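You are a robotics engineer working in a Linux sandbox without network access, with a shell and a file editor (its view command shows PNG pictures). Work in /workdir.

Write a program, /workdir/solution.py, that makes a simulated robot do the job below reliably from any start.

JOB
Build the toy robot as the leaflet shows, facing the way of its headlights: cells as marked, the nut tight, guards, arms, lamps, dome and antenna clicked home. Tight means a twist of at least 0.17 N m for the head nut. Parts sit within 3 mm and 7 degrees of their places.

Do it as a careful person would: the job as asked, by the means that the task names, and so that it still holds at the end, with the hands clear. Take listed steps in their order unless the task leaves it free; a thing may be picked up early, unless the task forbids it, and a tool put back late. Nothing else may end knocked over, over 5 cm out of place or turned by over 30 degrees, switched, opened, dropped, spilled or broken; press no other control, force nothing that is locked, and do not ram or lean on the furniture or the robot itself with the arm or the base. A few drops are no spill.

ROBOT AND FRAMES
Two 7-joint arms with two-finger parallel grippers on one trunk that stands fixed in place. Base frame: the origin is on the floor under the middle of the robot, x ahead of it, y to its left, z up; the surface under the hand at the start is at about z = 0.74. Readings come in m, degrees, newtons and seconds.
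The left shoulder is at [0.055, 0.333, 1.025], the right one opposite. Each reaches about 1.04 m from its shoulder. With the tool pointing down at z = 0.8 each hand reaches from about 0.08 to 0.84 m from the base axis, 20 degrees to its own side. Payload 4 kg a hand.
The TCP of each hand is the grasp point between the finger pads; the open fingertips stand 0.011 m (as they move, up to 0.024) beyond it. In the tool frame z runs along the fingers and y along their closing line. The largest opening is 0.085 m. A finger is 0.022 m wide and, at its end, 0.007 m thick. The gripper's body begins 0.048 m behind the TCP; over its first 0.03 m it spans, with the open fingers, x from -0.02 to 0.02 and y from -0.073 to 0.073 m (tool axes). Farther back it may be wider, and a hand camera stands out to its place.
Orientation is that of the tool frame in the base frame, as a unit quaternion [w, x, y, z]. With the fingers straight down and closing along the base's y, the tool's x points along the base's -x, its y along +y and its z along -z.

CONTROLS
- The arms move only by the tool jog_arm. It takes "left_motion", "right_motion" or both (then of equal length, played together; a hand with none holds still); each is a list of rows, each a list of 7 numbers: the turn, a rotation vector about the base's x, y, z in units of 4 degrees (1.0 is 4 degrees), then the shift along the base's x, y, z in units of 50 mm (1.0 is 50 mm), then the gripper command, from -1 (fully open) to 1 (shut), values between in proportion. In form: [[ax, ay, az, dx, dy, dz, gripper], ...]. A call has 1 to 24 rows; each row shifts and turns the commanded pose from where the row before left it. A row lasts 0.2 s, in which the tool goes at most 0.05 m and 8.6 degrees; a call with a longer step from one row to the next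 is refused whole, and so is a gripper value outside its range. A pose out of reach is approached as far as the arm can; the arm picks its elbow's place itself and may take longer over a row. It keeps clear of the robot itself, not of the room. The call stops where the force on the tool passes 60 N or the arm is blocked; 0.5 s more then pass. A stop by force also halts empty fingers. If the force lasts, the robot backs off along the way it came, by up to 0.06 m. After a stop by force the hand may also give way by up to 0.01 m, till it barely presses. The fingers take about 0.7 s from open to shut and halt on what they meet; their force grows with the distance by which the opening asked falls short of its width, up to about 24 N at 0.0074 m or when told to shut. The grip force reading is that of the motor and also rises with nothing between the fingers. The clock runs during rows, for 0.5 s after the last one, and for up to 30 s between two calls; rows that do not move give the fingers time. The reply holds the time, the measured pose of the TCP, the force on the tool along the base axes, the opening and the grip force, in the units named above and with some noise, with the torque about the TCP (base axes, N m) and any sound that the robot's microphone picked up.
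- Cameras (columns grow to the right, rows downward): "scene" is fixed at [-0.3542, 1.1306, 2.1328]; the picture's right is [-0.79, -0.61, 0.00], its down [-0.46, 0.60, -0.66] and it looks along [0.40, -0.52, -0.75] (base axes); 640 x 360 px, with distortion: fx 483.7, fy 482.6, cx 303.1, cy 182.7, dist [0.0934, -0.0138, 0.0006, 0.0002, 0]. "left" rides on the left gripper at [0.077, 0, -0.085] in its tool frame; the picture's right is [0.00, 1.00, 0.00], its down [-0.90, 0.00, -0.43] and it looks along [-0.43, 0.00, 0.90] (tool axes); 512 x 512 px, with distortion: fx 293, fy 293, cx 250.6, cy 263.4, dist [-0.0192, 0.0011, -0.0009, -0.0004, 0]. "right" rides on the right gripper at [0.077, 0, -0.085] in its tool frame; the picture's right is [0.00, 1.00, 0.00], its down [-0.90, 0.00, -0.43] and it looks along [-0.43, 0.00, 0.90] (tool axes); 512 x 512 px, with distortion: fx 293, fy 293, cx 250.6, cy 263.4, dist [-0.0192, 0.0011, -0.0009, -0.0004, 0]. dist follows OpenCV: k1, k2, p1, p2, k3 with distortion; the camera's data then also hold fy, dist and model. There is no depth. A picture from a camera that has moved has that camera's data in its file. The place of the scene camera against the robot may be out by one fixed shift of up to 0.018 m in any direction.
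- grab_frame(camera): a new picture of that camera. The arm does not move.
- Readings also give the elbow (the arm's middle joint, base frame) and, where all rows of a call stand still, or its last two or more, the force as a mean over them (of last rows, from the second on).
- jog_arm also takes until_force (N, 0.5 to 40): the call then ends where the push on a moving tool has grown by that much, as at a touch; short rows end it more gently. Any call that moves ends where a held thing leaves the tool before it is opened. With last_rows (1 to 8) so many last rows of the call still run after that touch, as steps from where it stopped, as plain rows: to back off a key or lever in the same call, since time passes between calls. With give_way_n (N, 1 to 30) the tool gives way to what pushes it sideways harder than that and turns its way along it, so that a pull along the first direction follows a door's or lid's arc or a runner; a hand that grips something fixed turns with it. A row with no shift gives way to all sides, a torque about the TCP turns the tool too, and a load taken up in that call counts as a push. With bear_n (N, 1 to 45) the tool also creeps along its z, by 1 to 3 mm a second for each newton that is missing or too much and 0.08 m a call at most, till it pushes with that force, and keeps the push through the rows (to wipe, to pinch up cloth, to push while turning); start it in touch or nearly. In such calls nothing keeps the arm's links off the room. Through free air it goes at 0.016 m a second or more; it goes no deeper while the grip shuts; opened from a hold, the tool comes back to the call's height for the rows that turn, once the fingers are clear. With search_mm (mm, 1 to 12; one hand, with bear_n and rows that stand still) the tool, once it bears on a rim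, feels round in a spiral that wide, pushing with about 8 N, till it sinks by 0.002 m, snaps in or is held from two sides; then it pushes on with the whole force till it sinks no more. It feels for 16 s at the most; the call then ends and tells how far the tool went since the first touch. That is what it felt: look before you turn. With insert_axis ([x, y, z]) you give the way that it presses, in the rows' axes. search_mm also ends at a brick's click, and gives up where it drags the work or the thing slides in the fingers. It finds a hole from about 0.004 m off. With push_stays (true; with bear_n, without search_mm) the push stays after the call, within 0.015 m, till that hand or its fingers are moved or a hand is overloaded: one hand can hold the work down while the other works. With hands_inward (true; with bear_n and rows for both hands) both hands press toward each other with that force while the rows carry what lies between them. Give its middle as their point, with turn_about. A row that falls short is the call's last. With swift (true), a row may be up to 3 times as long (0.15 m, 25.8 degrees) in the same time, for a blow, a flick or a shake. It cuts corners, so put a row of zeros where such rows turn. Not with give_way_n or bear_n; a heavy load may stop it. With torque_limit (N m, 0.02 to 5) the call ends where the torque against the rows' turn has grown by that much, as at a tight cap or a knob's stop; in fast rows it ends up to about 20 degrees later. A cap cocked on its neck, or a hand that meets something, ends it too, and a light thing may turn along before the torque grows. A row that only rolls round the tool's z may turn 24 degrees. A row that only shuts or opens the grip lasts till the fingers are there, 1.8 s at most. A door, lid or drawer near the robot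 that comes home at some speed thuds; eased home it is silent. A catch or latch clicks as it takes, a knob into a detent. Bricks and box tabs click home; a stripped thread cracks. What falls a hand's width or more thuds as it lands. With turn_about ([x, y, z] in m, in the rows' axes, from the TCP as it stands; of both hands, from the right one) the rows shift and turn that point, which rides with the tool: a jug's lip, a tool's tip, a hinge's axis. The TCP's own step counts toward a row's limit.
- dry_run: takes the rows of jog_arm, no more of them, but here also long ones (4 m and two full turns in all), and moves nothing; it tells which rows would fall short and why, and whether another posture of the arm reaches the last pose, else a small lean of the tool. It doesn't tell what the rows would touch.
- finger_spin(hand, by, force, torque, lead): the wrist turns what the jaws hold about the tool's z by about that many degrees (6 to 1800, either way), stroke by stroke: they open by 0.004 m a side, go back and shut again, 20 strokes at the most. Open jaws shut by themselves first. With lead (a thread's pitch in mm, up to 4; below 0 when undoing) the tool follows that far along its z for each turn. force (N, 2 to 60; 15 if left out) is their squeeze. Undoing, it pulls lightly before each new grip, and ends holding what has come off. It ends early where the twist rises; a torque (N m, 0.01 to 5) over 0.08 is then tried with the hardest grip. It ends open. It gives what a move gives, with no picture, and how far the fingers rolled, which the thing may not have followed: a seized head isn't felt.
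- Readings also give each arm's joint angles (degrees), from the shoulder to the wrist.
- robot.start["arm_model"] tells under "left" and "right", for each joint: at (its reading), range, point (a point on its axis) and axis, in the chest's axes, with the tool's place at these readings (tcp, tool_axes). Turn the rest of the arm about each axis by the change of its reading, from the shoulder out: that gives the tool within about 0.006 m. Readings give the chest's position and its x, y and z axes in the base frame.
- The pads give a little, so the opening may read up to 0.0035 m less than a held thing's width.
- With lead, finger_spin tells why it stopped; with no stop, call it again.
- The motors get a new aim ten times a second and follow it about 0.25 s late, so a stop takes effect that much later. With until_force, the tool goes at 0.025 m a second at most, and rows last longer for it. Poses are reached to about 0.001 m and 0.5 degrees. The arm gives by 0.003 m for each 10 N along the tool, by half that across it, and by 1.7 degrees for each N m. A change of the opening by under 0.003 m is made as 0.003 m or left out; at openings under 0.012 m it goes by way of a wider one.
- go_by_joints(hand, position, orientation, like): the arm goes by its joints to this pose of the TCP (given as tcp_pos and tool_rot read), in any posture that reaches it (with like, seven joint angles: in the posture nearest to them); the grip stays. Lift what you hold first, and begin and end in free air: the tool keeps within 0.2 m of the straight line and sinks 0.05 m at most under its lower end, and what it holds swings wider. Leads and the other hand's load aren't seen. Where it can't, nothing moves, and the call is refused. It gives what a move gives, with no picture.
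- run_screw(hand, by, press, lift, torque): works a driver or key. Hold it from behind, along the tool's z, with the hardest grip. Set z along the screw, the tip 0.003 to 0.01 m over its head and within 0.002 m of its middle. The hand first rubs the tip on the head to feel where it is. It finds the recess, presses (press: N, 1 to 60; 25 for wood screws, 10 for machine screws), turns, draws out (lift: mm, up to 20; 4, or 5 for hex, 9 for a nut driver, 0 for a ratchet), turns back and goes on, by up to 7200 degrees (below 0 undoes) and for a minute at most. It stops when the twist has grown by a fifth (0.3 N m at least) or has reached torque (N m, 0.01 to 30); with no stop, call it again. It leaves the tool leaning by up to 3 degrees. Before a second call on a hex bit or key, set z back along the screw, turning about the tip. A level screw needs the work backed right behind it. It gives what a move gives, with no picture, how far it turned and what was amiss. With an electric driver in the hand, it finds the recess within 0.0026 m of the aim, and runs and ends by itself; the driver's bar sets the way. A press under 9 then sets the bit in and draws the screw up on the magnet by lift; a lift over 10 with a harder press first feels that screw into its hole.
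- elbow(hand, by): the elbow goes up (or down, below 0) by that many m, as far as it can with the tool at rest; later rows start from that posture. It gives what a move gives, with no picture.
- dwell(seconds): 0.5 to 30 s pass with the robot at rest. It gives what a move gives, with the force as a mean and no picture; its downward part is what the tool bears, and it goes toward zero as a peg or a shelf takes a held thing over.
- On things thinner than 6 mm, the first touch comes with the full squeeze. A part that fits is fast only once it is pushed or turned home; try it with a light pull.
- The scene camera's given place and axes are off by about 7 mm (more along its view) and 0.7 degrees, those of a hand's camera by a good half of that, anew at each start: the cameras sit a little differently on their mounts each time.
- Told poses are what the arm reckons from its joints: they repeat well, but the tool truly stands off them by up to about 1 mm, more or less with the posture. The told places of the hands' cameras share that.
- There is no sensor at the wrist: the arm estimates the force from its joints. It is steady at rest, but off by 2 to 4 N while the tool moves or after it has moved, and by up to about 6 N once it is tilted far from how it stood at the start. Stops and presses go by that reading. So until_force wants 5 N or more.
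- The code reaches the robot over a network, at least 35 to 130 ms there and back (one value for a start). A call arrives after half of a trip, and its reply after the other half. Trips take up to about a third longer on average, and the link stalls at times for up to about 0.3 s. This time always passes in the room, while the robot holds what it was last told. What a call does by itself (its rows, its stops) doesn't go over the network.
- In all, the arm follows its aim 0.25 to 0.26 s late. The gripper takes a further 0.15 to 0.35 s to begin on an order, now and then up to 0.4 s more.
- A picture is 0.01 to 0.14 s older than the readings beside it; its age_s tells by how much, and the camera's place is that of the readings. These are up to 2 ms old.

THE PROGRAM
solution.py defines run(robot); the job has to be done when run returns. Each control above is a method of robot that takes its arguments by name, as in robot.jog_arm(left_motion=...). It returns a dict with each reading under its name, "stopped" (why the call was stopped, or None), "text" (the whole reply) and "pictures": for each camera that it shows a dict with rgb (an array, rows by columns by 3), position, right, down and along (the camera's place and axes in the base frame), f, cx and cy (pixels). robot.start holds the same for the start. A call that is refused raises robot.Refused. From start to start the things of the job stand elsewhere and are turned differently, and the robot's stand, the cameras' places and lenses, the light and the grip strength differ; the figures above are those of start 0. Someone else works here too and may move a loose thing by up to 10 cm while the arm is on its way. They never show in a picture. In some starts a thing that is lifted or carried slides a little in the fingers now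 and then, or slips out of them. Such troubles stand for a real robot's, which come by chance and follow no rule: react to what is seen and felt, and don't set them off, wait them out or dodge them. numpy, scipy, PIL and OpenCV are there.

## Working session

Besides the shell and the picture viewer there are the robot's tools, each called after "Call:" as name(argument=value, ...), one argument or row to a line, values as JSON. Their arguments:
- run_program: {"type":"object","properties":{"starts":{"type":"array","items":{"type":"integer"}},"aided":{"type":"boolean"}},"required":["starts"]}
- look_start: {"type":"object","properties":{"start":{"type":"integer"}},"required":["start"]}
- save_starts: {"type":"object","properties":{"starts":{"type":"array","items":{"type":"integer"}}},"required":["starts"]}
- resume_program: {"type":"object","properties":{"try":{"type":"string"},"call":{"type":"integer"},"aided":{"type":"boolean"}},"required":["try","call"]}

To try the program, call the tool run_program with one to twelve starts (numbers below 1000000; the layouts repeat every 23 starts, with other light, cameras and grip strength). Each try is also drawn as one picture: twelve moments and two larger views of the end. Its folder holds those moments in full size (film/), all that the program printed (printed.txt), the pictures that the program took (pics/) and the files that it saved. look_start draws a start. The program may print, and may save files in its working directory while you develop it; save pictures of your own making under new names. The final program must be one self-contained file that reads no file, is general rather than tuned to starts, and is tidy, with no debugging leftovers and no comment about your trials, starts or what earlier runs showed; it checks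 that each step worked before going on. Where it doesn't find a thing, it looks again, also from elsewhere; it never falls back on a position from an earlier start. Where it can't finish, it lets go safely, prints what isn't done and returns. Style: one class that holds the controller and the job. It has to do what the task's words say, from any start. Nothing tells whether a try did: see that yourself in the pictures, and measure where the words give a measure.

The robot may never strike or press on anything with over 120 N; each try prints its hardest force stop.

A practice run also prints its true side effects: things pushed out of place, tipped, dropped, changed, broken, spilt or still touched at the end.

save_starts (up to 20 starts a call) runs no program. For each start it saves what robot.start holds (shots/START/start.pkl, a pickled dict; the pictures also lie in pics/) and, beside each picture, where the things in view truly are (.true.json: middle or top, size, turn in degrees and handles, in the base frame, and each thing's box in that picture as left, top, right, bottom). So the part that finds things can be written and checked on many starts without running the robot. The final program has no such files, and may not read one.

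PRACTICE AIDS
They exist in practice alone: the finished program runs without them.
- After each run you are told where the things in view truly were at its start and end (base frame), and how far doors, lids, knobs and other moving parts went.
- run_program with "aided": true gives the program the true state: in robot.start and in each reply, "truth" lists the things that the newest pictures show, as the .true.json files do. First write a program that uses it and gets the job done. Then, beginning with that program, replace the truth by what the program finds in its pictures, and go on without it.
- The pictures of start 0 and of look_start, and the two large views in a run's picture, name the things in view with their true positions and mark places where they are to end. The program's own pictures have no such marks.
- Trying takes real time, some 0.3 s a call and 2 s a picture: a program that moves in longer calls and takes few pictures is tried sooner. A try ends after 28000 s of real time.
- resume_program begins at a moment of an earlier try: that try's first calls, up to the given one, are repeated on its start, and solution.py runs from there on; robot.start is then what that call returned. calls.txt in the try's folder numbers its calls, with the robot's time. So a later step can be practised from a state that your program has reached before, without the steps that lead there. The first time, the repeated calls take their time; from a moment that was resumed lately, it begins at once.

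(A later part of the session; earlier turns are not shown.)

```bash
cd /workdir/src; sed -n 1,400p j_job.py
```

```text
# ---------------------------------------------------------------- the controller and the job

SURVEY = [("left", (0.45, 0.52), 100), ("right", (0.45, -0.26), -90), ("right", (0.45, -0.02), -90), ("left", (0.45, 0.27), 90)]
SECOND_SURVEY = [("left", (0.36, 0.38), 180), ("left", (0.62, 0.38), -60), ("right", (0.36, -0.12), 180), ("right", (0.62, -0.14), 60)]
# Where to feel for a seat: along the camera's line of sight, across it, and turned.
PECKS = np.array([(0, 0, 0), (0, 0, 0), (1, 0, 1), (-1, 0, -1), (2, 0, 0), (-2, 0, 0), (0, 1, -1), (0, -1, 1), (3.2, 0, 0),
                  (-3.2, 0, 0)]) * (1.1 * MM, 0.9 * MM, 0.015)
PUSHES = (24, 32, 40)
NUT_PITCH, NUT_TORQUE = 1.0, 0.25
TRIES = 12


@functools.lru_cache(8)
def finger_mesh(tenths):
    return mesh(finger_pieces(tenths * 0.1 * MM), 20)


class ToyBuilder:
    """Finds the parts with the hand cameras and fits them in the leaflet's order, checking each one.

    A setback raises RuntimeError; the step is then taken up again from what is seen."""

    def __init__(self, robot):
        self.robot, self.state, self.setbacks = robot, robot.start, (RuntimeError, ValueError, robot.Refused)
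        self.orders = dict.fromkeys(HANDS, -1.0)
        self.mounts = dict.fromkeys(HANDS, MOUNT)
        self.biases = {hand: np.zeros(3) for hand in HANDS}
        self.misreadings = {hand: [] for hand in HANDS}
        self.whites = dict.fromkeys(HANDS, np.full(3, 128.0))
        self.mat, self.leaflet, self.barred = shift(0.48, 0.06, MAT_TOP), [], []
        self.parts = [Record(kind=kind, T=None, last=None, home=None, plain=False, shunned=[], views=[], fast=False)
                      for kind in KINDS.values() for _ in range(kind.count)]
        self.toy, self.located, self.held, self.clicked = {"base": self.parts[0]}, False, None, False

    # ------------------------------------------------------------ moving

    def call(self, control, **arguments):
        """Works a control; tells whether it ran to its end."""
        self.state = getattr(self.robot, control)(**arguments)
        self.clicked |= any(sound in self.state["text"].partition("heard:")[2] for sound in ("snap", "click"))
        if self.held and self.width(self.held.hand) < 0.5 * self.held.width:
            part, self.held = self.held, None
            part.T, part.last = None, (self.tool(part.hand) @ inverse(part.hold))[:3, 3]
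            raise RuntimeError("the %s slipped out of the fingers" % part.kind.name)
        stopped = self.state["stopped"]
        if stopped and self.held and control != "dwell":
            self.call("dwell", seconds=0.5)
        return not stopped

    def reading(self, hand):
        w, *xyz = self.state[hand + "_tool_rot"]
        return pose(self.state[hand + "_tcp_pos"], Rotation.from_quat([*xyz, w]).as_matrix())

    def tool(self, hand):
        return shift(self.biases[hand] + np.mean(self.misreadings[hand], axis=0)) @ self.reading(hand)

    def joints(self, hand):
        return np.array(self.state[hand + "_joint angles"], float)

    def width(self, hand):
        return self.state[hand + "_grip_width"]

    def play(self, hand, steps, **options):
        """Plays steps (a shift and a rotation vector each) as rows; tells whether nothing stopped the hand."""
        rows = []
        for step in np.reshape(steps, (-1, 6)):
            count = 1 + int(max(np.linalg.norm(step[:3]) / 0.049, np.degrees(np.linalg.norm(step[3:])) / 8.5))
            rows += [[*np.degrees(step[3:]) / 4 / count, *step[:3] / 0.05 / count, self.orders[hand]]] * count
        return all(self.call("jog_arm", **{hand + "_motion": rows[k:k + 24]}, **options) for k in range(0, len(rows), 24))

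    def jog(self, hand, poses):
        return self.play(hand, list(map(offset, poses, [self.tool(hand), *poses])))

    def glide(self, hand, goal, stride=0.01):
        return self.jog(hand, between(self.tool(hand), goal, stride))

    def creep(self, hand, goal, stride=0.005, force=8):
        """A straight, slow move that ends at a touch."""
        count = 1 + int(max(np.divide(apart(goal, self.tool(hand)), (stride, 4))))
        return self.play(hand, [offset(goal, self.tool(hand)) / count] * count, until_force=force)

    def settle(self, hand, goal):
        """Takes out what the arm is still off its goal."""
        for _ in range(3):
            if np.any(np.greater(apart(goal, self.tool(hand)), (0.3 * MM, 0.3))):
                self.glide(hand, goal, 0.005)

    def push(self, hand, force, wobble=0.0):
        """Bears down on what is under the hand, circling a little if that brings no click."""
        self.play(hand, np.zeros((10, 6)), bear_n=force, insert_axis=[0, 0, -1])
        if wobble and not self.clicked:
            ring = np.r_[np.zeros((1, 2)), circle(wobble, 8), np.zeros((1, 2))]
            self.play(hand, np.c_[np.diff(ring, axis=0), np.zeros((9, 4))], bear_n=force, insert_axis=[0, 0, -1])

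    def order(self, hand, opening):
        self.orders[hand] = float(np.clip(1 - 2 * opening / 0.085, -1, 1))

    def grip(self, hand, opening):
        self.order(hand, opening)
        self.play(hand, np.zeros(6))

    def back_off(self, hand, distance):
        """Draws the open fingers off what is between them, as far as the arm reaches well."""
        ways = [backed_off(self.tool(hand), share * distance) for share in (1, 0.8, 0.6, 0.4)]
        self.glide(hand, ways[np.argmax(np.r_[postures(hand, ways[:-1])[:, 3] > 14, True])], 0.008)

    def raise_elbow(self, hand):
        if abs(swivel(hand, self.joints(hand))) > 12:
            self.call("elbow", hand=hand, by=0.3)

    def untangle(self, hand, room, loads):
        """Takes a hand out into the open and up, and from there its arm into the usual posture, by its joints."""
        for _, tool in exits(room, hand, self.tool(hand), *loads[:2])[:1]:
            self.glide(hand, tool, 0.014)
        self.glide(hand, shift(max(1.09 - self.tool(hand)[2, 3], 0) * UP) @ self.tool(hand), 0.02)
        if self.tool(hand)[2, 3] > 1.0:
            goal = pose((0.42, 0.07 + 0.22 * SIDE[hand], 1.15), downward(180))
            with contextlib.suppress(self.robot.Refused):
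                self.call("go_by_joints", hand=hand, position=goal[:3, 3].tolist(), like=postures(hand, goal)[0].tolist(),
                          orientation=np.roll(Rotation.from_matrix(goal[:3, :3]).as_quat(), 1).tolist())

    def travel(self, hand, goal, opening=0.085):
        """Goes to a pose in free air, round what stands between; tells whether it got there. An empty hand takes on
        the opening on its way."""
        self.raise_elbow(hand)
        holding = self.held and self.held.hand == hand
        widths = self.width(hand), self.width(hand) if holding else opening
        loads = [hand_points(widths[0]), hand_points(*widths), hand_points(widths[1])]
        if holding:
            loads = [np.r_[points, moved(inverse(self.held.hold), self.held.kind.shape.cloud[::7])] for points in loads]
        room, astray = self.room(self.held, parked=False), np.abs(self.joints(hand) - postures(hand, self.tool(hand))).max()
        plan = lambda: route(room, hand, self.joints(hand), self.tool(hand), goal, loads)
        legs = None if astray > 120 else plan()
        if not legs and (astray > 25 or not exits(room, hand, self.tool(hand), *loads[:2])):
            self.untangle(hand, room, loads)
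            legs = plan()
        for k, leg in enumerate(legs or ()):
            if holding and self.width(hand) < self.held.width - 2.5 * MM:
                self.held.width = self.width(hand)
                raise RuntimeError("the %s has slid in the fingers" % self.held.kind.name)
            if k == 1 and not holding:
                self.order(hand, opening)
            if k > 1:
                self.raise_elbow(hand)
            if apart(leg[-1], self.tool(hand))[0] > 0.5 * MM or len(leg) > 1 or k == 1:
                if not self.jog(hand, leg) or apart(leg[-1], self.tool(hand))[0] > 0.02:
                    return False
        return bool(legs) and np.all(np.less(apart(goal, self.tool(hand)), (8 * MM, 5)))

    def parked(self, hand):
        return apart(self.tool(hand), PARKS[hand])[0] < 0.01

    def park(self, hand):
        return any(self.parked(hand) or self.travel(hand, PARKS[hand]) for _ in range(3))

    def reach(self, hand, goal, opening=0.085):
        """Parks the other hand and takes this one to a pose from which it sets to work."""
        if not (self.park(OTHER[hand]) and self.travel(hand, relaxed(hand, goal), opening)):
            self.barred.append((hand, goal[:2, 3]))
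            raise RuntimeError("the %s hand found no way" % hand)

    # ------------------------------------------------------------ seeing

    def bodies(self, *but):
        parts = [part for part in self.parts if part.T is not None and not any(part is other for other in but)]
        return self.leaflet + [(STANDS, self.mat)] + [(part.kind.shape, part.T) for part in parts]

    def loose(self, kind):
        return [p for p in self.parts if p.kind is kind and not any(p is other for other in self.toy.values())]

    def room(self, *but, parked=True):
        joints = {hand: postures(hand, PARKS[hand]) if parked else self.joints(hand) for hand in HANDS}
        floor = MAT_TOP + (0.06 if self.located else 0.27)
        return room_round(self.mat, self.bodies(*but), joints, floor=floor, barred=self.barred, laden=bool(self.held))

    def view_of(self, hand, picture):
        matrix = np.array([[picture["f"], 0, picture["cx"]], [0, picture["fy"], picture["cy"]], [0, 0, 1]])
        warp = cv2.initUndistortRectifyMap(matrix, np.array(picture["dist"]), None, matrix, picture["rgb"].shape[1::-1], cv2.CV_32FC1)
        axes = Rotation.from_matrix(np.transpose([picture[k] for k in ("right", "down", "along")])).as_matrix()
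        told = pose(picture["position"], axes) @ inverse(MOUNT)
        self.misreadings[hand].append(told[:3, 3] - self.reading(hand)[:3, 3])
        tool = shift(self.biases[hand]) @ told
        view = Record(image=cv2.remap(picture["rgb"], *warp, cv2.INTER_CUBIC, borderMode=cv2.BORDER_REPLICATE),
                      focal=matrix.diagonal()[:2], centre=matrix[:2, 2], hand=hand, told=told, tool=tool,
                      camera=tool @ self.mounts[hand], fingers=finger_mesh(round(self.width(hand) / MM * 10)),
                      white=self.whites[hand], slack=0.4 * MM, play=np.zeros(7))
        view.tones = colour_index(view, view.image).astype(np.int32)
        return view

    def look(self, hand):
        self.call("dwell", seconds=0.5)
        return self.view_of(hand, self.robot.grab_frame(camera=hand)["pictures"][hand])

    def look_at(self, point, distance, directions, hands=HANDS):
        """A list with a view of the point, along one of the directions if possible; empty if no hand gets there."""
        room = self.room()
        options = [(cost + 0.5 * (not self.parked(OTHER[hand])), hand, tool)
                   for hand in hands for tool, cost in zip(*viewpoints(room, hand, point, distance, directions))]
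        for cost, hand, tool in sorted(options, key=lambda option: option[0])[:4]:
            if np.isfinite(cost) and self.park(OTHER[hand]) and self.travel(hand, tool):
                return [self.look(hand)]
        return []

    def look_round(self, places):
        """Views of the bench from above."""
        views = []
        for hand, (x, y), yaw in places:
            if abs(y - self.tool(OTHER[hand])[1, 3]) < 0.35:
                self.park(OTHER[hand])
            if self.travel(hand, pose((x, y, 1.06), downward(yaw))):
                views.append(self.look(hand))
        return views

    def whiten(self, views):
        for hand in HANDS:
            self.whites[hand] = whiteness([view for view in views if view.hand == hand])
        for view in views:
            view.white = self.whites[view.hand]
            view.tones = colour_index(view, view.image).astype(np.int32)

    def take_bearings(self):
        """Finds the mat, the leaflet and the base, and calibrates the cameras on them; gives the views."""
        base, self.located = self.toy["base"], False
        views = [self.look(hand) for hand in HANDS] + self.look_round(SURVEY)
        self.whiten(views)
        self.mounts, self.biases = calibrate(views, [], (28, 20, 12, 6, 3))
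        self.mat = find_mat(views).T
        self.leaflet = list(itertools.product((LEAFLET, LEAFLET_FOOT), [find_leaflet(views, self.mat).T]))
        if not self.find(base, views, SIDES[:1]) and not self.find(base, views + self.look_round(SECOND_SURVEY), SIDES[:1]):
            raise RuntimeError("the base was not found")
        self.located = True
        for hand, yaw, descent in (("left", 60, 72), ("left", 5, 55), ("right", -5, 55), ("right", -60, 72)):
            views += self.look_at(moved(base.T, (0, 0, 0.05)), 0.34, slope(yaw, descent), [hand])
        self.whiten(views)
        mark = Record(shape=base.kind.shape)
        mark.T, mark.prior = footing(base.T, self.mat, 0.02, 5, 0.14)
        self.mounts, self.biases = calibrate(views, [mark], (8, 6, 4, 3, 2, 1.5))
        fits = [judged(mark.shape, mark.T, certainty(0.001, 0.3), [view], [], (2,)) for view in views[2:]]
        if any(found.seen > 200 and found.merit < 0.5 for found in fits):
            raise RuntimeError("the base has not stayed where it was")
        base.T, base.views = mark.T, views
        self.mat = fit(MAT, self.mat, certainty((0.01, 0.01, 1e-4), (0.02, 0.02, 2)), views, self.bodies(), (3, 2)).T
        return views

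    def survey(self):
        """Finds all the parts afresh."""
        for part in self.parts:
            part.T = None
        base, views = self.toy["base"], self.take_bearings()
        missing = [part for part in self.parts[1:] if not self.find(part, views, part.kind.common)]
        if missing:
            views = views + self.look_round(SECOND_SURVEY)
        for part in missing:
            self.find(part, views, part.kind.sides)
        base.plain = twin_proof(base.kind, base.T, views, self.bodies(base)) > 2
        self.study(base)
        return True

    def find(self, part, views, sides):
        """Searches views for a part; gives the merit of the find, or zero."""
        found = search(part.kind, views, self.bodies(part), self.mat, sides)
        part.T, part.plain, part.views = found.T if found.merit > 0.55 else None, found.lead > 1, views
        return found.merit * (part.T is not None)

    def recover(self, part):
        """Looks for a lost part: round the place where it was last, all over the bench, then behind the toy."""
        near = lambda point, yaws: sum((self.look_at(np.r_[point[:2], MAT_TOP], 0.33, slope(yaw, 66)) for yaw in yaws), [])
        views, foot = [], self.toy["base"].T[:3, 3]
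        spots = [home[:3, 3] for home in stand_of(part.kind, self.mat)] if part.last is None else [part.last]
        for more in (lambda: sum((near(spot, (-70, 70)) for spot in spots), []), lambda: self.look_round(SURVEY),
                     lambda: self.look_round(SECOND_SURVEY), lambda: near(foot + (0.09, 0, 0), (-110, 110))):
            views = views + more()
            if views and self.find(part, views, part.kind.sides) > 0.8:
                break
        if part.T is None:
            raise RuntimeError("the %s was not found" % part.kind.name)

    def inspect(self, part, view):
        """Refines a loose part's pose with a close view; earlier views count as long as that one bears them out."""
        kind, others = part.kind, self.bodies(part)
        middle = moved(part.T, kind.shape.middle)
        views = [view] + sorted(part.views, key=lambda old: np.linalg.norm(old.camera[:3, 3] - middle))[:5]
        for old in views[1:]:
            old.slack = 1.5 * MM
        mark_free(views, others, self.mat)
        found = borne = identify(kind, middle, [view], others, self.mat, kind.sides, [part.T])
        if part.views:
            joint = identify(kind, middle, views, others, self.mat, kind.sides, [part.T, found.T])
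            rival = judged(kind.shape, joint.T, joint.information, [view], others, (2, 1.5))
            found, borne, views = (joint, rival, views) if lead_of(found, [rival]) < 1.5 else (found, found, [view])
        if borne.merit < (0.5 if borne.score > 0 else 0.7):
            part.T, part.last = None, middle
            raise RuntimeError("the %s is not where it was" % kind.name)
        part.plain = found.lead > 1 or part.plain and len(views) > 1 and difference(kind, found.T, part.T) < 30
        if kind.name == "panel" and found.T[2, 0] < -0.7:  # its back doesn't show which edge is its top
            found.T, part.plain = min(found.T @ PANEL_TURNS, key=lambda T: apart(T, part.T)[1]), found.merit > 0.9
        part.T, part.views = nearest_alike(kind, found.T, part.T), views

    def study(self, part):
        """Looks at a loose part from more sides until it is plain which way it lies."""
        shape = part.kind.shape
        axis = part.T[:3, 0 if abs(part.T[2, 2]) > 0.7 else 2]
        for turns in (0, 90, 45) if part.kind.name in TWINS else (90, 0):
            if not part.plain:
                sights = [slope(bearing(axis) + turns + back, 50) for back in (0, 180)]
                for view in self.look_at(moved(part.T, shape.middle), 0.2 + shape.radius, sights):
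                    self.inspect(part, view)

    def assembly(self):
        """The toy as one shape, and the bodies round it."""
        origin, parts = inverse(self.toy["base"].T), self.toy.values()
        return joined([(part.kind.shape, origin @ part.T) for part in parts]), self.bodies(*parts)

    def place_toy(self, T):
        change, self.located = T @ inverse(self.toy["base"].T), True
        for part in self.toy.values():
            part.T = change @ part.T

    def locate(self):
        """Searches the bench for the toy, if that was lost."""
        views = []
        for places in (SURVEY, SECOND_SURVEY):
            if not self.located:
                views += self.look_round(places)
                whole, others = self.assembly()
                found = search(Record(**{**vars(KINDS["base"]), "shape": whole}), views, others, self.mat, SIDES[:1])
                if found.merit > 0.2 and (found := pushed_toy(whole, found.T, self.mat, views, others)).merit > 0.55:
                    self.place_toy(found.T)
        if not self.located:
            raise RuntimeError("the toy was not found")

    def track(self, view, parent):
        """Brings the toy's pose, and that of one of its parts, into line with a view."""
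        base, (whole, others), view.slack = self.toy["base"], self.assembly(), 0.05 * MM
        found = judged(whole, *footing(base.T, self.mat, 0.002, 0.5), [view], others, (6, 3, 2, 1.5))
        if found.merit < 0.7:
            other = pushed_toy(whole, base.T, self.mat, [view], others)
            found = other if lead_of(other, [found]) > 2 else found
        if found.merit < 0.35 and found.seen > 100:
            self.located = False
            raise RuntimeError("the toy is not where it was")
        self.place_toy(found.T)
        if parent is not base:
            found = fit(parent.kind.shape, parent.T, certainty(0.0005, (0.4, 0.4, 1.5)), [view], self.bodies(parent), (3, 2, 1.5))
            if found.match > 0.3:
                parent.T = found.T

    def regard_held(self, view, doubt=False):
        """Measures how the part sits in the fingers; in doubt, it may have swung."""
        part, view.slack = self.held, 0.05 * MM
        found = in_fingers(part.kind.shape, part.hold, part.width, view, self.bodies(part), doubt)
        part.T = found.T if found.merit > 0.4 else view.tool @ inverse(part.hold)
        part.hold = inverse(part.T) @ view.tool
        if found.merit <= 0.4 and found.seen > 60:
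            raise RuntimeError("the %s is not seen in the fingers" % part.kind.name)

    def measure(self, step, views):
        """Where the views show the part of a step, at or over its seat."""
        part = self.toy[step.label]
        seat = nearest_alike(step.kind, self.toy[step.parent].T @ step.seat, part.T)
        return on_seat(step.kind.shape, seat, step.depth, (3 + 1.5 * part.fast) * MM, views, self.bodies(part))

    def check(self, step, part, views):
        """Measures a part that was let go on the toy, with more looks if need be; tells whether it sits in its seat."""
        seat, found = self.toy[step.parent].T @ step.seat, Record(merit=0)
        for yaw in (None, 50, -50):
            if yaw is not None:
                middle = moved(seat, step.kind.shape.middle)
                inward = (self.toy["base"].T[:3, 3] - middle)[:2]
                views = views + self.look_at(middle, 0.23, slope(yaw + bearing(inward) * (np.linalg.norm(inward) > 0.01), 45))
            if views:
                self.track(views[-1], self.toy[step.parent])
                found = self.measure(step, views)
                if found.merit > 0.6 and found.evidence > 40 and (found.lead > 1 or step.click and found.home):
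                    break
        if found.merit < 0.4:
            del self.toy[step.label]
            part.T, part.last = None, seat[:3, 3]
            raise RuntimeError("the %s is not on the toy" % step.label)
        seat = nearest_alike(step.kind, self.toy[step.parent].T @ step.seat, part.T)
        part.T = fit(step.kind.shape, seat, certainty(0.0006, (0.5, 0.5, 2)), views, self.bodies(part), (3, 2, 1.5)).T if found.home else found.T
        return found.home and (found.lead > 1 or part.fast or not step.top)

    def review(self):
        """Looks the toy over; gives the steps whose outer parts are seen to be off their seats."""
        views, doubtful = [], []
        for yaw in (70, -70, 50, -50):
            for view in self.look_at(moved(self.toy["base"].T, (0, 0, 0.16)), 0.27, slope(yaw, 50)) if len(views) < 2 else ():
                with contextlib.suppress(RuntimeError):
                    self.track(view, self.toy["base"])
                    views.append(view)
                self.locate()
        for step in STEPS:
            if step.click or step.parent != "base":
                found = self.measure(step, views)
                if found.evidence > 40 and (found.merit < 0.4 or found.lead > 1.5 and not found.home):
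                    doubtful.append(step)
        return doubtful
```

```bash
cd /workdir/src; sed -n 400,746p j_job.py
```

```text
        return doubtful

    # ------------------------------------------------------------ handling

    def grasp(self, part, move):
        """Goes down on a part and shuts the fingers on it."""
        hand, tool = move.hand, part.T @ move.hold
        self.glide(hand, backed_off(tool, 0.045))
        self.creep(hand, tool)
        if apart(self.tool(hand), tool)[0] < 2.5 * MM:
            self.settle(hand, tool)
            self.grip(hand, 0)
            if -4 * MM < self.width(hand) - move.width < 3 * MM:
                part.hold, part.hand, part.width, part.fast = move.hold, hand, self.width(hand), False
                self.held, self.clicked = part, False
                return
            self.grip(hand, move.opening)
        self.back_off(hand, 0.055)
        part.views = []
        raise RuntimeError("the fingers missed the %s" % part.kind.name)

    def take(self, part, move):
        """Picks a loose part up as planned."""
        hand, tool = move.hand, move.start @ move.hold
        part.T = move.start
        part.shunned.append((hand, tool))
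        self.reach(hand, backed_off(tool, 0.055), move.opening)
        self.inspect(part, self.look(hand))
        if np.any(np.greater(apart(part.T, move.start), (5 * MM, 7))):
            part.shunned.pop()
            raise RuntimeError("the %s lies otherwise than planned" % part.kind.name)
        self.grasp(part, move)
        if part.home is None or part.kind.name not in HOMES:
            part.home = part.T
        self.glide(hand, shift(0.025 * UP) @ self.tool(hand), 0.006)

    def let_go(self, on_mat=False):
        """Opens the fingers and draws them off; one that is under the part first gives way, so as not to roll it."""
        part, self.held = self.held, None
        tool, (roomy, tight) = self.tool(part.hand), openings(part.width + 0.3 * MM)
        part.T, beneath = tool @ inverse(part.hold), on_mat and abs(tool[2, 1]) > 0.3
        self.grip(part.hand, roomy if beneath else tight)
        if beneath:
            self.glide(part.hand, shift(-0.01 * tool[2, 1] * tool[:3, 1] * (1, 1, 0)) @ tool, 0.002)
        self.back_off(part.hand, 0.045)

    def set_down(self, goal):
        """Leaves the held part on the mat."""
        part, hand, shape, planned = self.held, self.held.hand, self.held.kind.shape, self.held.hold
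        self.reach(hand, shift(0.03 * UP) @ goal @ part.hold)
        with contextlib.suppress(RuntimeError):
            self.regard_held(self.look(hand))
        if apart(part.hold, planned)[1] > 10:
            raise RuntimeError("the %s has swung in the fingers" % part.kind.name)
        self.settle(hand, shift(0.02 * UP) @ goal @ part.hold)
        self.creep(hand, goal @ part.hold)
        self.let_go(on_mat=True)
        upright = aligning(goal[:3, :3] @ side_of(goal)[2, :3], UP) @ goal
        part.T, part.views = standing(shape, upright, np.r_[moved(goal, shape.middle)[:2], MAT_TOP]), []
        self.inspect(part, self.look(hand))

    def put_aside(self):
        """Frees the hand: its part goes back into its stand, or onto a free place of the mat."""
        part, room = self.held, self.room(self.held)
        choices = [landings(part.kind, SIDES, free_spot(room), lambda rest: 0.0), [(part.home[None], 0.0)]]
        for goals, fines in itertools.chain(*choices[::-1 if part.kind.name == "panel" else 1]):
            costs = station_costs(room, goals @ part.hold, part.width, openings(part.width)[1], 0.03)[HANDS.index(part.hand)] + fines
            if np.isfinite(costs.min()):
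                return self.set_down(goals[np.argmin(costs)])
        raise RuntimeError("there is no place for the %s" % part.kind.name)

    def drag(self, part):
        """Draws a part that the fingers can't get round a little way into the open, under their shut tips."""
        points = moved(part.T, part.kind.shape.cloud)
        top = points[np.argmax(points[:, 2] - 0.1 * np.linalg.norm((points - points.mean(0))[:, :2], axis=1))]
        plan, way = best_press(self.room(), shift(top)), way_out(self.room(part), self.mat, points)
        if np.isfinite(plan.cost):
            self.reach(plan.hand, shift(0.03 * UP) @ plan.tool, 0.0)
            self.creep(plan.hand, shift(-4 * MM * UP) @ plan.tool, 0.003)
            self.play(plan.hand, [np.r_[way / 7, 0, 0, 0]] * 7, bear_n=7, insert_axis=[0, 0, -1])
            self.glide(plan.hand, shift(0.04 * UP) @ self.tool(plan.hand), 0.006)
            part.T, part.last = None, top + way

    def best_fitting(self, step, part, room, T):
        """The best move from T to a step's seat; a panel that lies flat goes to the other hand, for an onward move."""
        direct = lambda T, hands: best_move(part, room, T, *seats(step, self.toy[step.parent].T), step.depth + 5 * MM, True, hands)
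        if step.label != "panel" or T[2, 2] > 0.9:
            return direct(T, HANDS)
        moves = [best_move(part, room, T, meetings(taker), np.zeros(2), 0, False, [OTHER[taker]]) for taker in HANDS]
        for move, taker in zip(moves, HANDS):
            if np.isfinite(move.cost):
                move.onward = direct(move.goal, [taker])
                move.cost = (move.cost + move.onward.cost) / 2
        return min(moves, key=lambda move: move.cost)

    def hand_over(self, move):
        """Passes the panel to the other hand, which first reads from its face which edge is its top; gives that hand's move."""
        part, giver, onward = self.held, move.hand, move.onward
        self.reach(giver, move.goal @ aligning(onward.hold[:3, 2], -UP) @ part.hold)
        self.regard_held(self.look(giver))
        if not self.travel(onward.hand, part.T @ onward.hold @ shift(-0.13 * UP), onward.opening):
            raise RuntimeError("the hands found no way to meet")
        view = self.look(onward.hand)
        fits = [judged(part.kind.shape, T, certainty(0.002, 2), [view], []) for T in part.T @ PANEL_TURNS]
        best = np.argmax([found.score for found in fits])
        if lead_of(fits[best], fits[:1]) > 1.5:
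            part.hold = inverse(PANEL_TURNS[best]) @ part.hold
            raise RuntimeError("the panel is held by the wrong end")
        self.grasp(part, onward)
        self.grip(giver, move.opening)
        self.glide(giver, self.tool(giver) @ shift(-0.12 * UP))
        return onward

    def fetch(self, step):
        """Takes a part for a step, by way of the mat if it can't go on the toy as it lies; gives the move."""
        for _ in range(4):
            plans = []
            for part in self.loose(step.kind):
                if part.T is None:
                    self.recover(part)
                self.study(part)
                plans.append((self.best_fitting(step, part, self.room(part), part.T), part))
            move, part = min(plans, key=lambda plan: plan[0].cost)
            detour, room = Record(cost=np.inf), self.room(part)
            if move.cost > 6.5:
                onward = lambda T: self.best_fitting(step, part, room, T).cost
                detour = best_stopover(part, room, free_spot(self.room()), side_of(step.seat), move.cost, onward)
            if np.isfinite(detour.cost):
                self.take(part, detour)
                part.shunned = []
                self.set_down(detour.goal)
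            elif np.isfinite(move.cost):
                self.take(part, move)
                return self.hand_over(move) if hasattr(move, "onward") else move
            else:
                self.drag(part)
                break
        raise RuntimeError("no hand can fit the %s as it lies" % step.label)

    def over(self, step, height, peck=(0, 0, 0)):
        """The tool pose that has the held part at a height over its seat, a peck (x, y, yaw) aside."""
        parent = self.toy[step.parent].T
        return nudged(parent @ self.held.seat, np.r_[parent[:3, :3] @ (*peck[:2], height), 0, 0, peck[2]]) @ self.held.hold

    def height(self, step):
        """How high the held part is over its seat."""
        return ((self.tool(self.held.hand) - self.over(step, 0)) @ inverse(self.held.hold))[2, 3]

    def aim_at(self, step, move):
        """Notes in which of its alike poses, and from how high, the held part is to go into its seat."""
        part, parent = self.held, self.toy[step.parent].T
        part.seat, part.planned = nearest_alike(step.kind, step.seat, inverse(parent) @ move.goal), move.hold
        part.drop = step.drops[np.argmin(np.abs(step.drops - (move.goal - parent @ step.seat)[2, 3]))]

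    def align(self, step, doubt=False):
        """Measures the held part and the toy in one picture, and makes sure that the hand still has room at the seat."""
        part, view = self.held, self.look(self.held.hand)
        self.regard_held(view, doubt)
        self.track(view, self.toy[step.parent])
        if np.any(np.greater(apart(part.hold, part.planned), (3 * MM, 4))):
            drops = step.drops[step.drops >= part.drop]
            tools = np.array([self.over(step, drop + 2 * MM) for drop in drops])
            drops = drops[np.isfinite(crowding(self.room(part), [(hand_points(part.width), (np.inf,))], tools))]
            if not len(drops):
                raise RuntimeError("the %s has shifted too far in the fingers" % part.kind.name)
            part.drop = drops[0]

    def lower(self, step, peck):
        """Lowers the held part till it is in its seat or meets something. An arm swings in the fingers instead of
        pushing back, so its entry is seen, not felt."""
        hand, drop = self.held.hand, self.held.drop
        floor, probe = drop or -1.5 * MM, (3.5 if step.swings else 6) * MM
        entered = max(min(self.height(step) - 2 * MM, step.depth) - probe, floor)
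        for stage, (target, stride, force) in enumerate(((entered, 0.002, 6), (drop + 4 * MM, 0.005, 12), (floor, 0.002, 8))):
            if target < self.height(step) - 0.3 * MM:
                self.creep(hand, self.over(step, target, peck), stride, force)
            if step.swings and stage == 0:
                self.align(step, doubt=True)
            if self.height(step) > target + 1.8 * MM:
                return

    def insert(self, step):
        """Lowers the held part into its seat, feeling round for the way if it meets a rim."""
        hand, height = self.held.hand, step.depth
        self.align(step)
        if step.gate.any():
            self.glide(hand, self.over(step, height + 5 * MM, step.gate))
        sight = (inverse(self.toy[step.parent].T) @ self.tool(hand) @ MOUNT)[:, 2]
        for peck in moved(turn(2, bearing(sight)), PECKS):
            self.settle(hand, self.over(step, height + 3 * MM))
            self.align(step)
            self.settle(hand, self.over(step, height + 2 * MM, peck))
            self.lower(step, peck)
            if self.height(step) < self.held.drop + step.proud:
                return
            height = self.height(step) if self.height(step) < step.depth - 8 * MM else step.depth
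        raise RuntimeError("the %s did not go in" % step.label)

    def withdraw(self, step):
        """Draws the held part off its seat."""
        rise = step.depth + 5 * MM - self.height(step)
        if rise > 0:
            self.glide(self.held.hand, shift(rise * UP) @ self.tool(self.held.hand), 0.006)
            aside = self.toy[step.parent].T[:3, :3] @ step.gate
            self.glide(self.held.hand, shift(aside + 5 * MM * UP) @ self.tool(self.held.hand))

    def tighten(self, step):
        """Starts the held nut on its thread and spins it till it is tight, with the finger tips kept off the head."""
        part, hand, lowest = self.held, self.held.hand, self.over(step, 3.5 * MM)[2, 3]
        strokes = int(np.clip((160 - SIDE[hand] * self.joints(hand)[6]) / 8, 1, 24))
        self.play(hand, [(0, 0, 0, 0, 0, -np.radians(8))] * strokes, bear_n=5, insert_axis=[0, 0, -1], torque_limit=0.15)
        self.held = None
        for _ in range(6):
            self.call("finger_spin", hand=hand, by=720, lead=NUT_PITCH, torque=NUT_TORQUE, force=20)
            part.fast = "torque asked" in str(self.state["stopped"])
            if part.fast or self.width(hand) < 0.8 * part.width:
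                break
            if self.tool(hand)[2, 3] < lowest:
                self.order(hand, self.width(hand))
                self.glide(hand, shift((lowest - self.tool(hand)[2, 3]) * UP) @ self.tool(hand))
        self.held = part

    def press(self, step, part):
        """Presses on a part with the shut fingers till it clicks, or has slid home; gives a list with a view of it."""
        parent, seen, rise = self.toy[step.parent], part.T, step.depth + 6 * MM
        part.T = nearest_alike(step.kind, parent.T @ step.seat, seen)
        plan, part.T = best_press(self.room(), part.T @ shift(step.top * UP)), seen
        if np.isinf(plan.cost):
            return []
        hand, on_parent, self.clicked = plan.hand, inverse(parent.T) @ plan.tool, False
        self.reach(hand, shift((rise + 0.02) * UP) @ plan.tool, 0.0)
        self.track(self.look(hand), parent)
        tool = parent.T @ on_parent
        over = lambda: self.tool(hand)[2, 3] - tool[2, 3]
        done = lambda: self.clicked if step.click else over() < 3 * MM
        self.settle(hand, shift(rise * UP) @ tool)
        self.creep(hand, shift(-2 * MM * UP) @ tool, 0.003)
        for force in PUSHES if step.click else (14,):
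            if not done() and over() > -4 * MM:
                self.push(hand, force, 0.7 * MM)
        part.fast = done()
        self.glide(hand, shift(0.04 * UP) @ tool)
        return [self.look(hand)]

    def retake(self, step, part):
        """Takes a part that sits askew off the toy again; gives the move that puts it back."""
        move = self.best_fitting(step, part, self.room(part), part.T)
        if np.isinf(move.cost):
            raise RuntimeError("no hand can take the %s again" % step.label)
        part.T = move.start
        self.reach(move.hand, backed_off(move.start @ move.hold, 0.055), move.opening)
        self.grasp(part, move)
        del self.toy[step.label]
        if step.label == "nut":
            self.held = None
            self.call("finger_spin", hand=move.hand, by=-1800, lead=-NUT_PITCH, force=25)
            self.grip(move.hand, 0)
            self.held = part
        self.aim_at(step, move)
        self.withdraw(step)
        return move

    def place(self, step, move):
        """Fits the held part and lets go of it; gives a list with a view of it."""
        part, hand = self.held, self.held.hand
        self.aim_at(step, move)
        part.shunned = [*part.shunned, (hand, move.goal @ move.hold)]
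        hover = lambda: self.over(step, step.hover, 2 * step.gate)
        self.park(OTHER[hand])
        if len(self.toy) == 1 and self.travel(hand, relaxed(hand, shift(0.18 * UP) @ hover())):
            self.track(self.look(hand), self.toy["base"])  # the bare base is a loose thing, and may have been moved
        self.reach(hand, hover())
        try:
            self.insert(step)
            for k, force in enumerate(PUSHES[:2] if step.click and not step.swings else ()):
                if not self.clicked:
                    self.push(hand, force, 0.7 * MM * k)
        except RuntimeError:
            if self.held:
                self.withdraw(step)
            else:
                self.toy[step.label], part.T, part.fast = part, self.toy[step.parent].T @ part.seat, self.clicked and step.click
            raise
        part.fast = self.clicked and step.click
        if step.label == "nut":
            self.tighten(step)
        self.toy[step.label] = part
        self.let_go()
        return [self.look(hand)]

    def mount(self, step):
        """One go at a step, from whatever the last one left; tells whether its part is now seen to be home."""
        self.locate()
        if self.held:
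            self.put_aside()
        views = [] if step.label in self.toy else self.place(step, self.fetch(step))
        part = self.toy[step.label]
        seated = self.check(step, part, views)
        for _ in range(2):
            if step.top and not (part.fast if step.click else seated):
                seated = self.check(step, part, self.press(step, part))
        if part.fast if step.click else seated and (part.fast or step.label != "nut"):
            return True
        self.place(step, self.retake(step, part))
        return False

    def persist(self, label, attempt, *arguments):
        """Makes attempts till one succeeds; tells whether one did."""
        self.barred = []
        for _ in range(TRIES):
            try:
                if attempt(*arguments):
                    return True
            except self.setbacks as setback:
                print("%s: %s" % (label, setback))
        return False

    def clear_away(self):
        """Sets down what is held and takes both hands away from the toy."""
        for _ in range(2):
            if self.held:
                with contextlib.suppress(*self.setbacks):
                    self.put_aside()
        if self.held:
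            with contextlib.suppress(*self.setbacks):
                self.creep(self.held.hand, shift(-0.35 * UP) @ self.tool(self.held.hand))
                self.let_go()
        for hand in HANDS * 2:
            self.park(hand)

    def build(self):
        """Does the job; gives the labels of the steps that are not done."""
        remaining = list(STEPS)
        for again in (True, False) if self.persist("survey", self.survey) else ():
            while remaining and self.persist(remaining[0].label, self.mount, remaining[0]):
                del remaining[0]
            if remaining or not again:
                break
            with contextlib.suppress(*self.setbacks):
                remaining = self.review()
        self.clear_away()
        return [step.label for step in remaining]


def run(robot):
    remaining = ToyBuilder(robot).build()
    print("Not done: " + ", ".join(remaining) if remaining else "The toy robot is built.")
```

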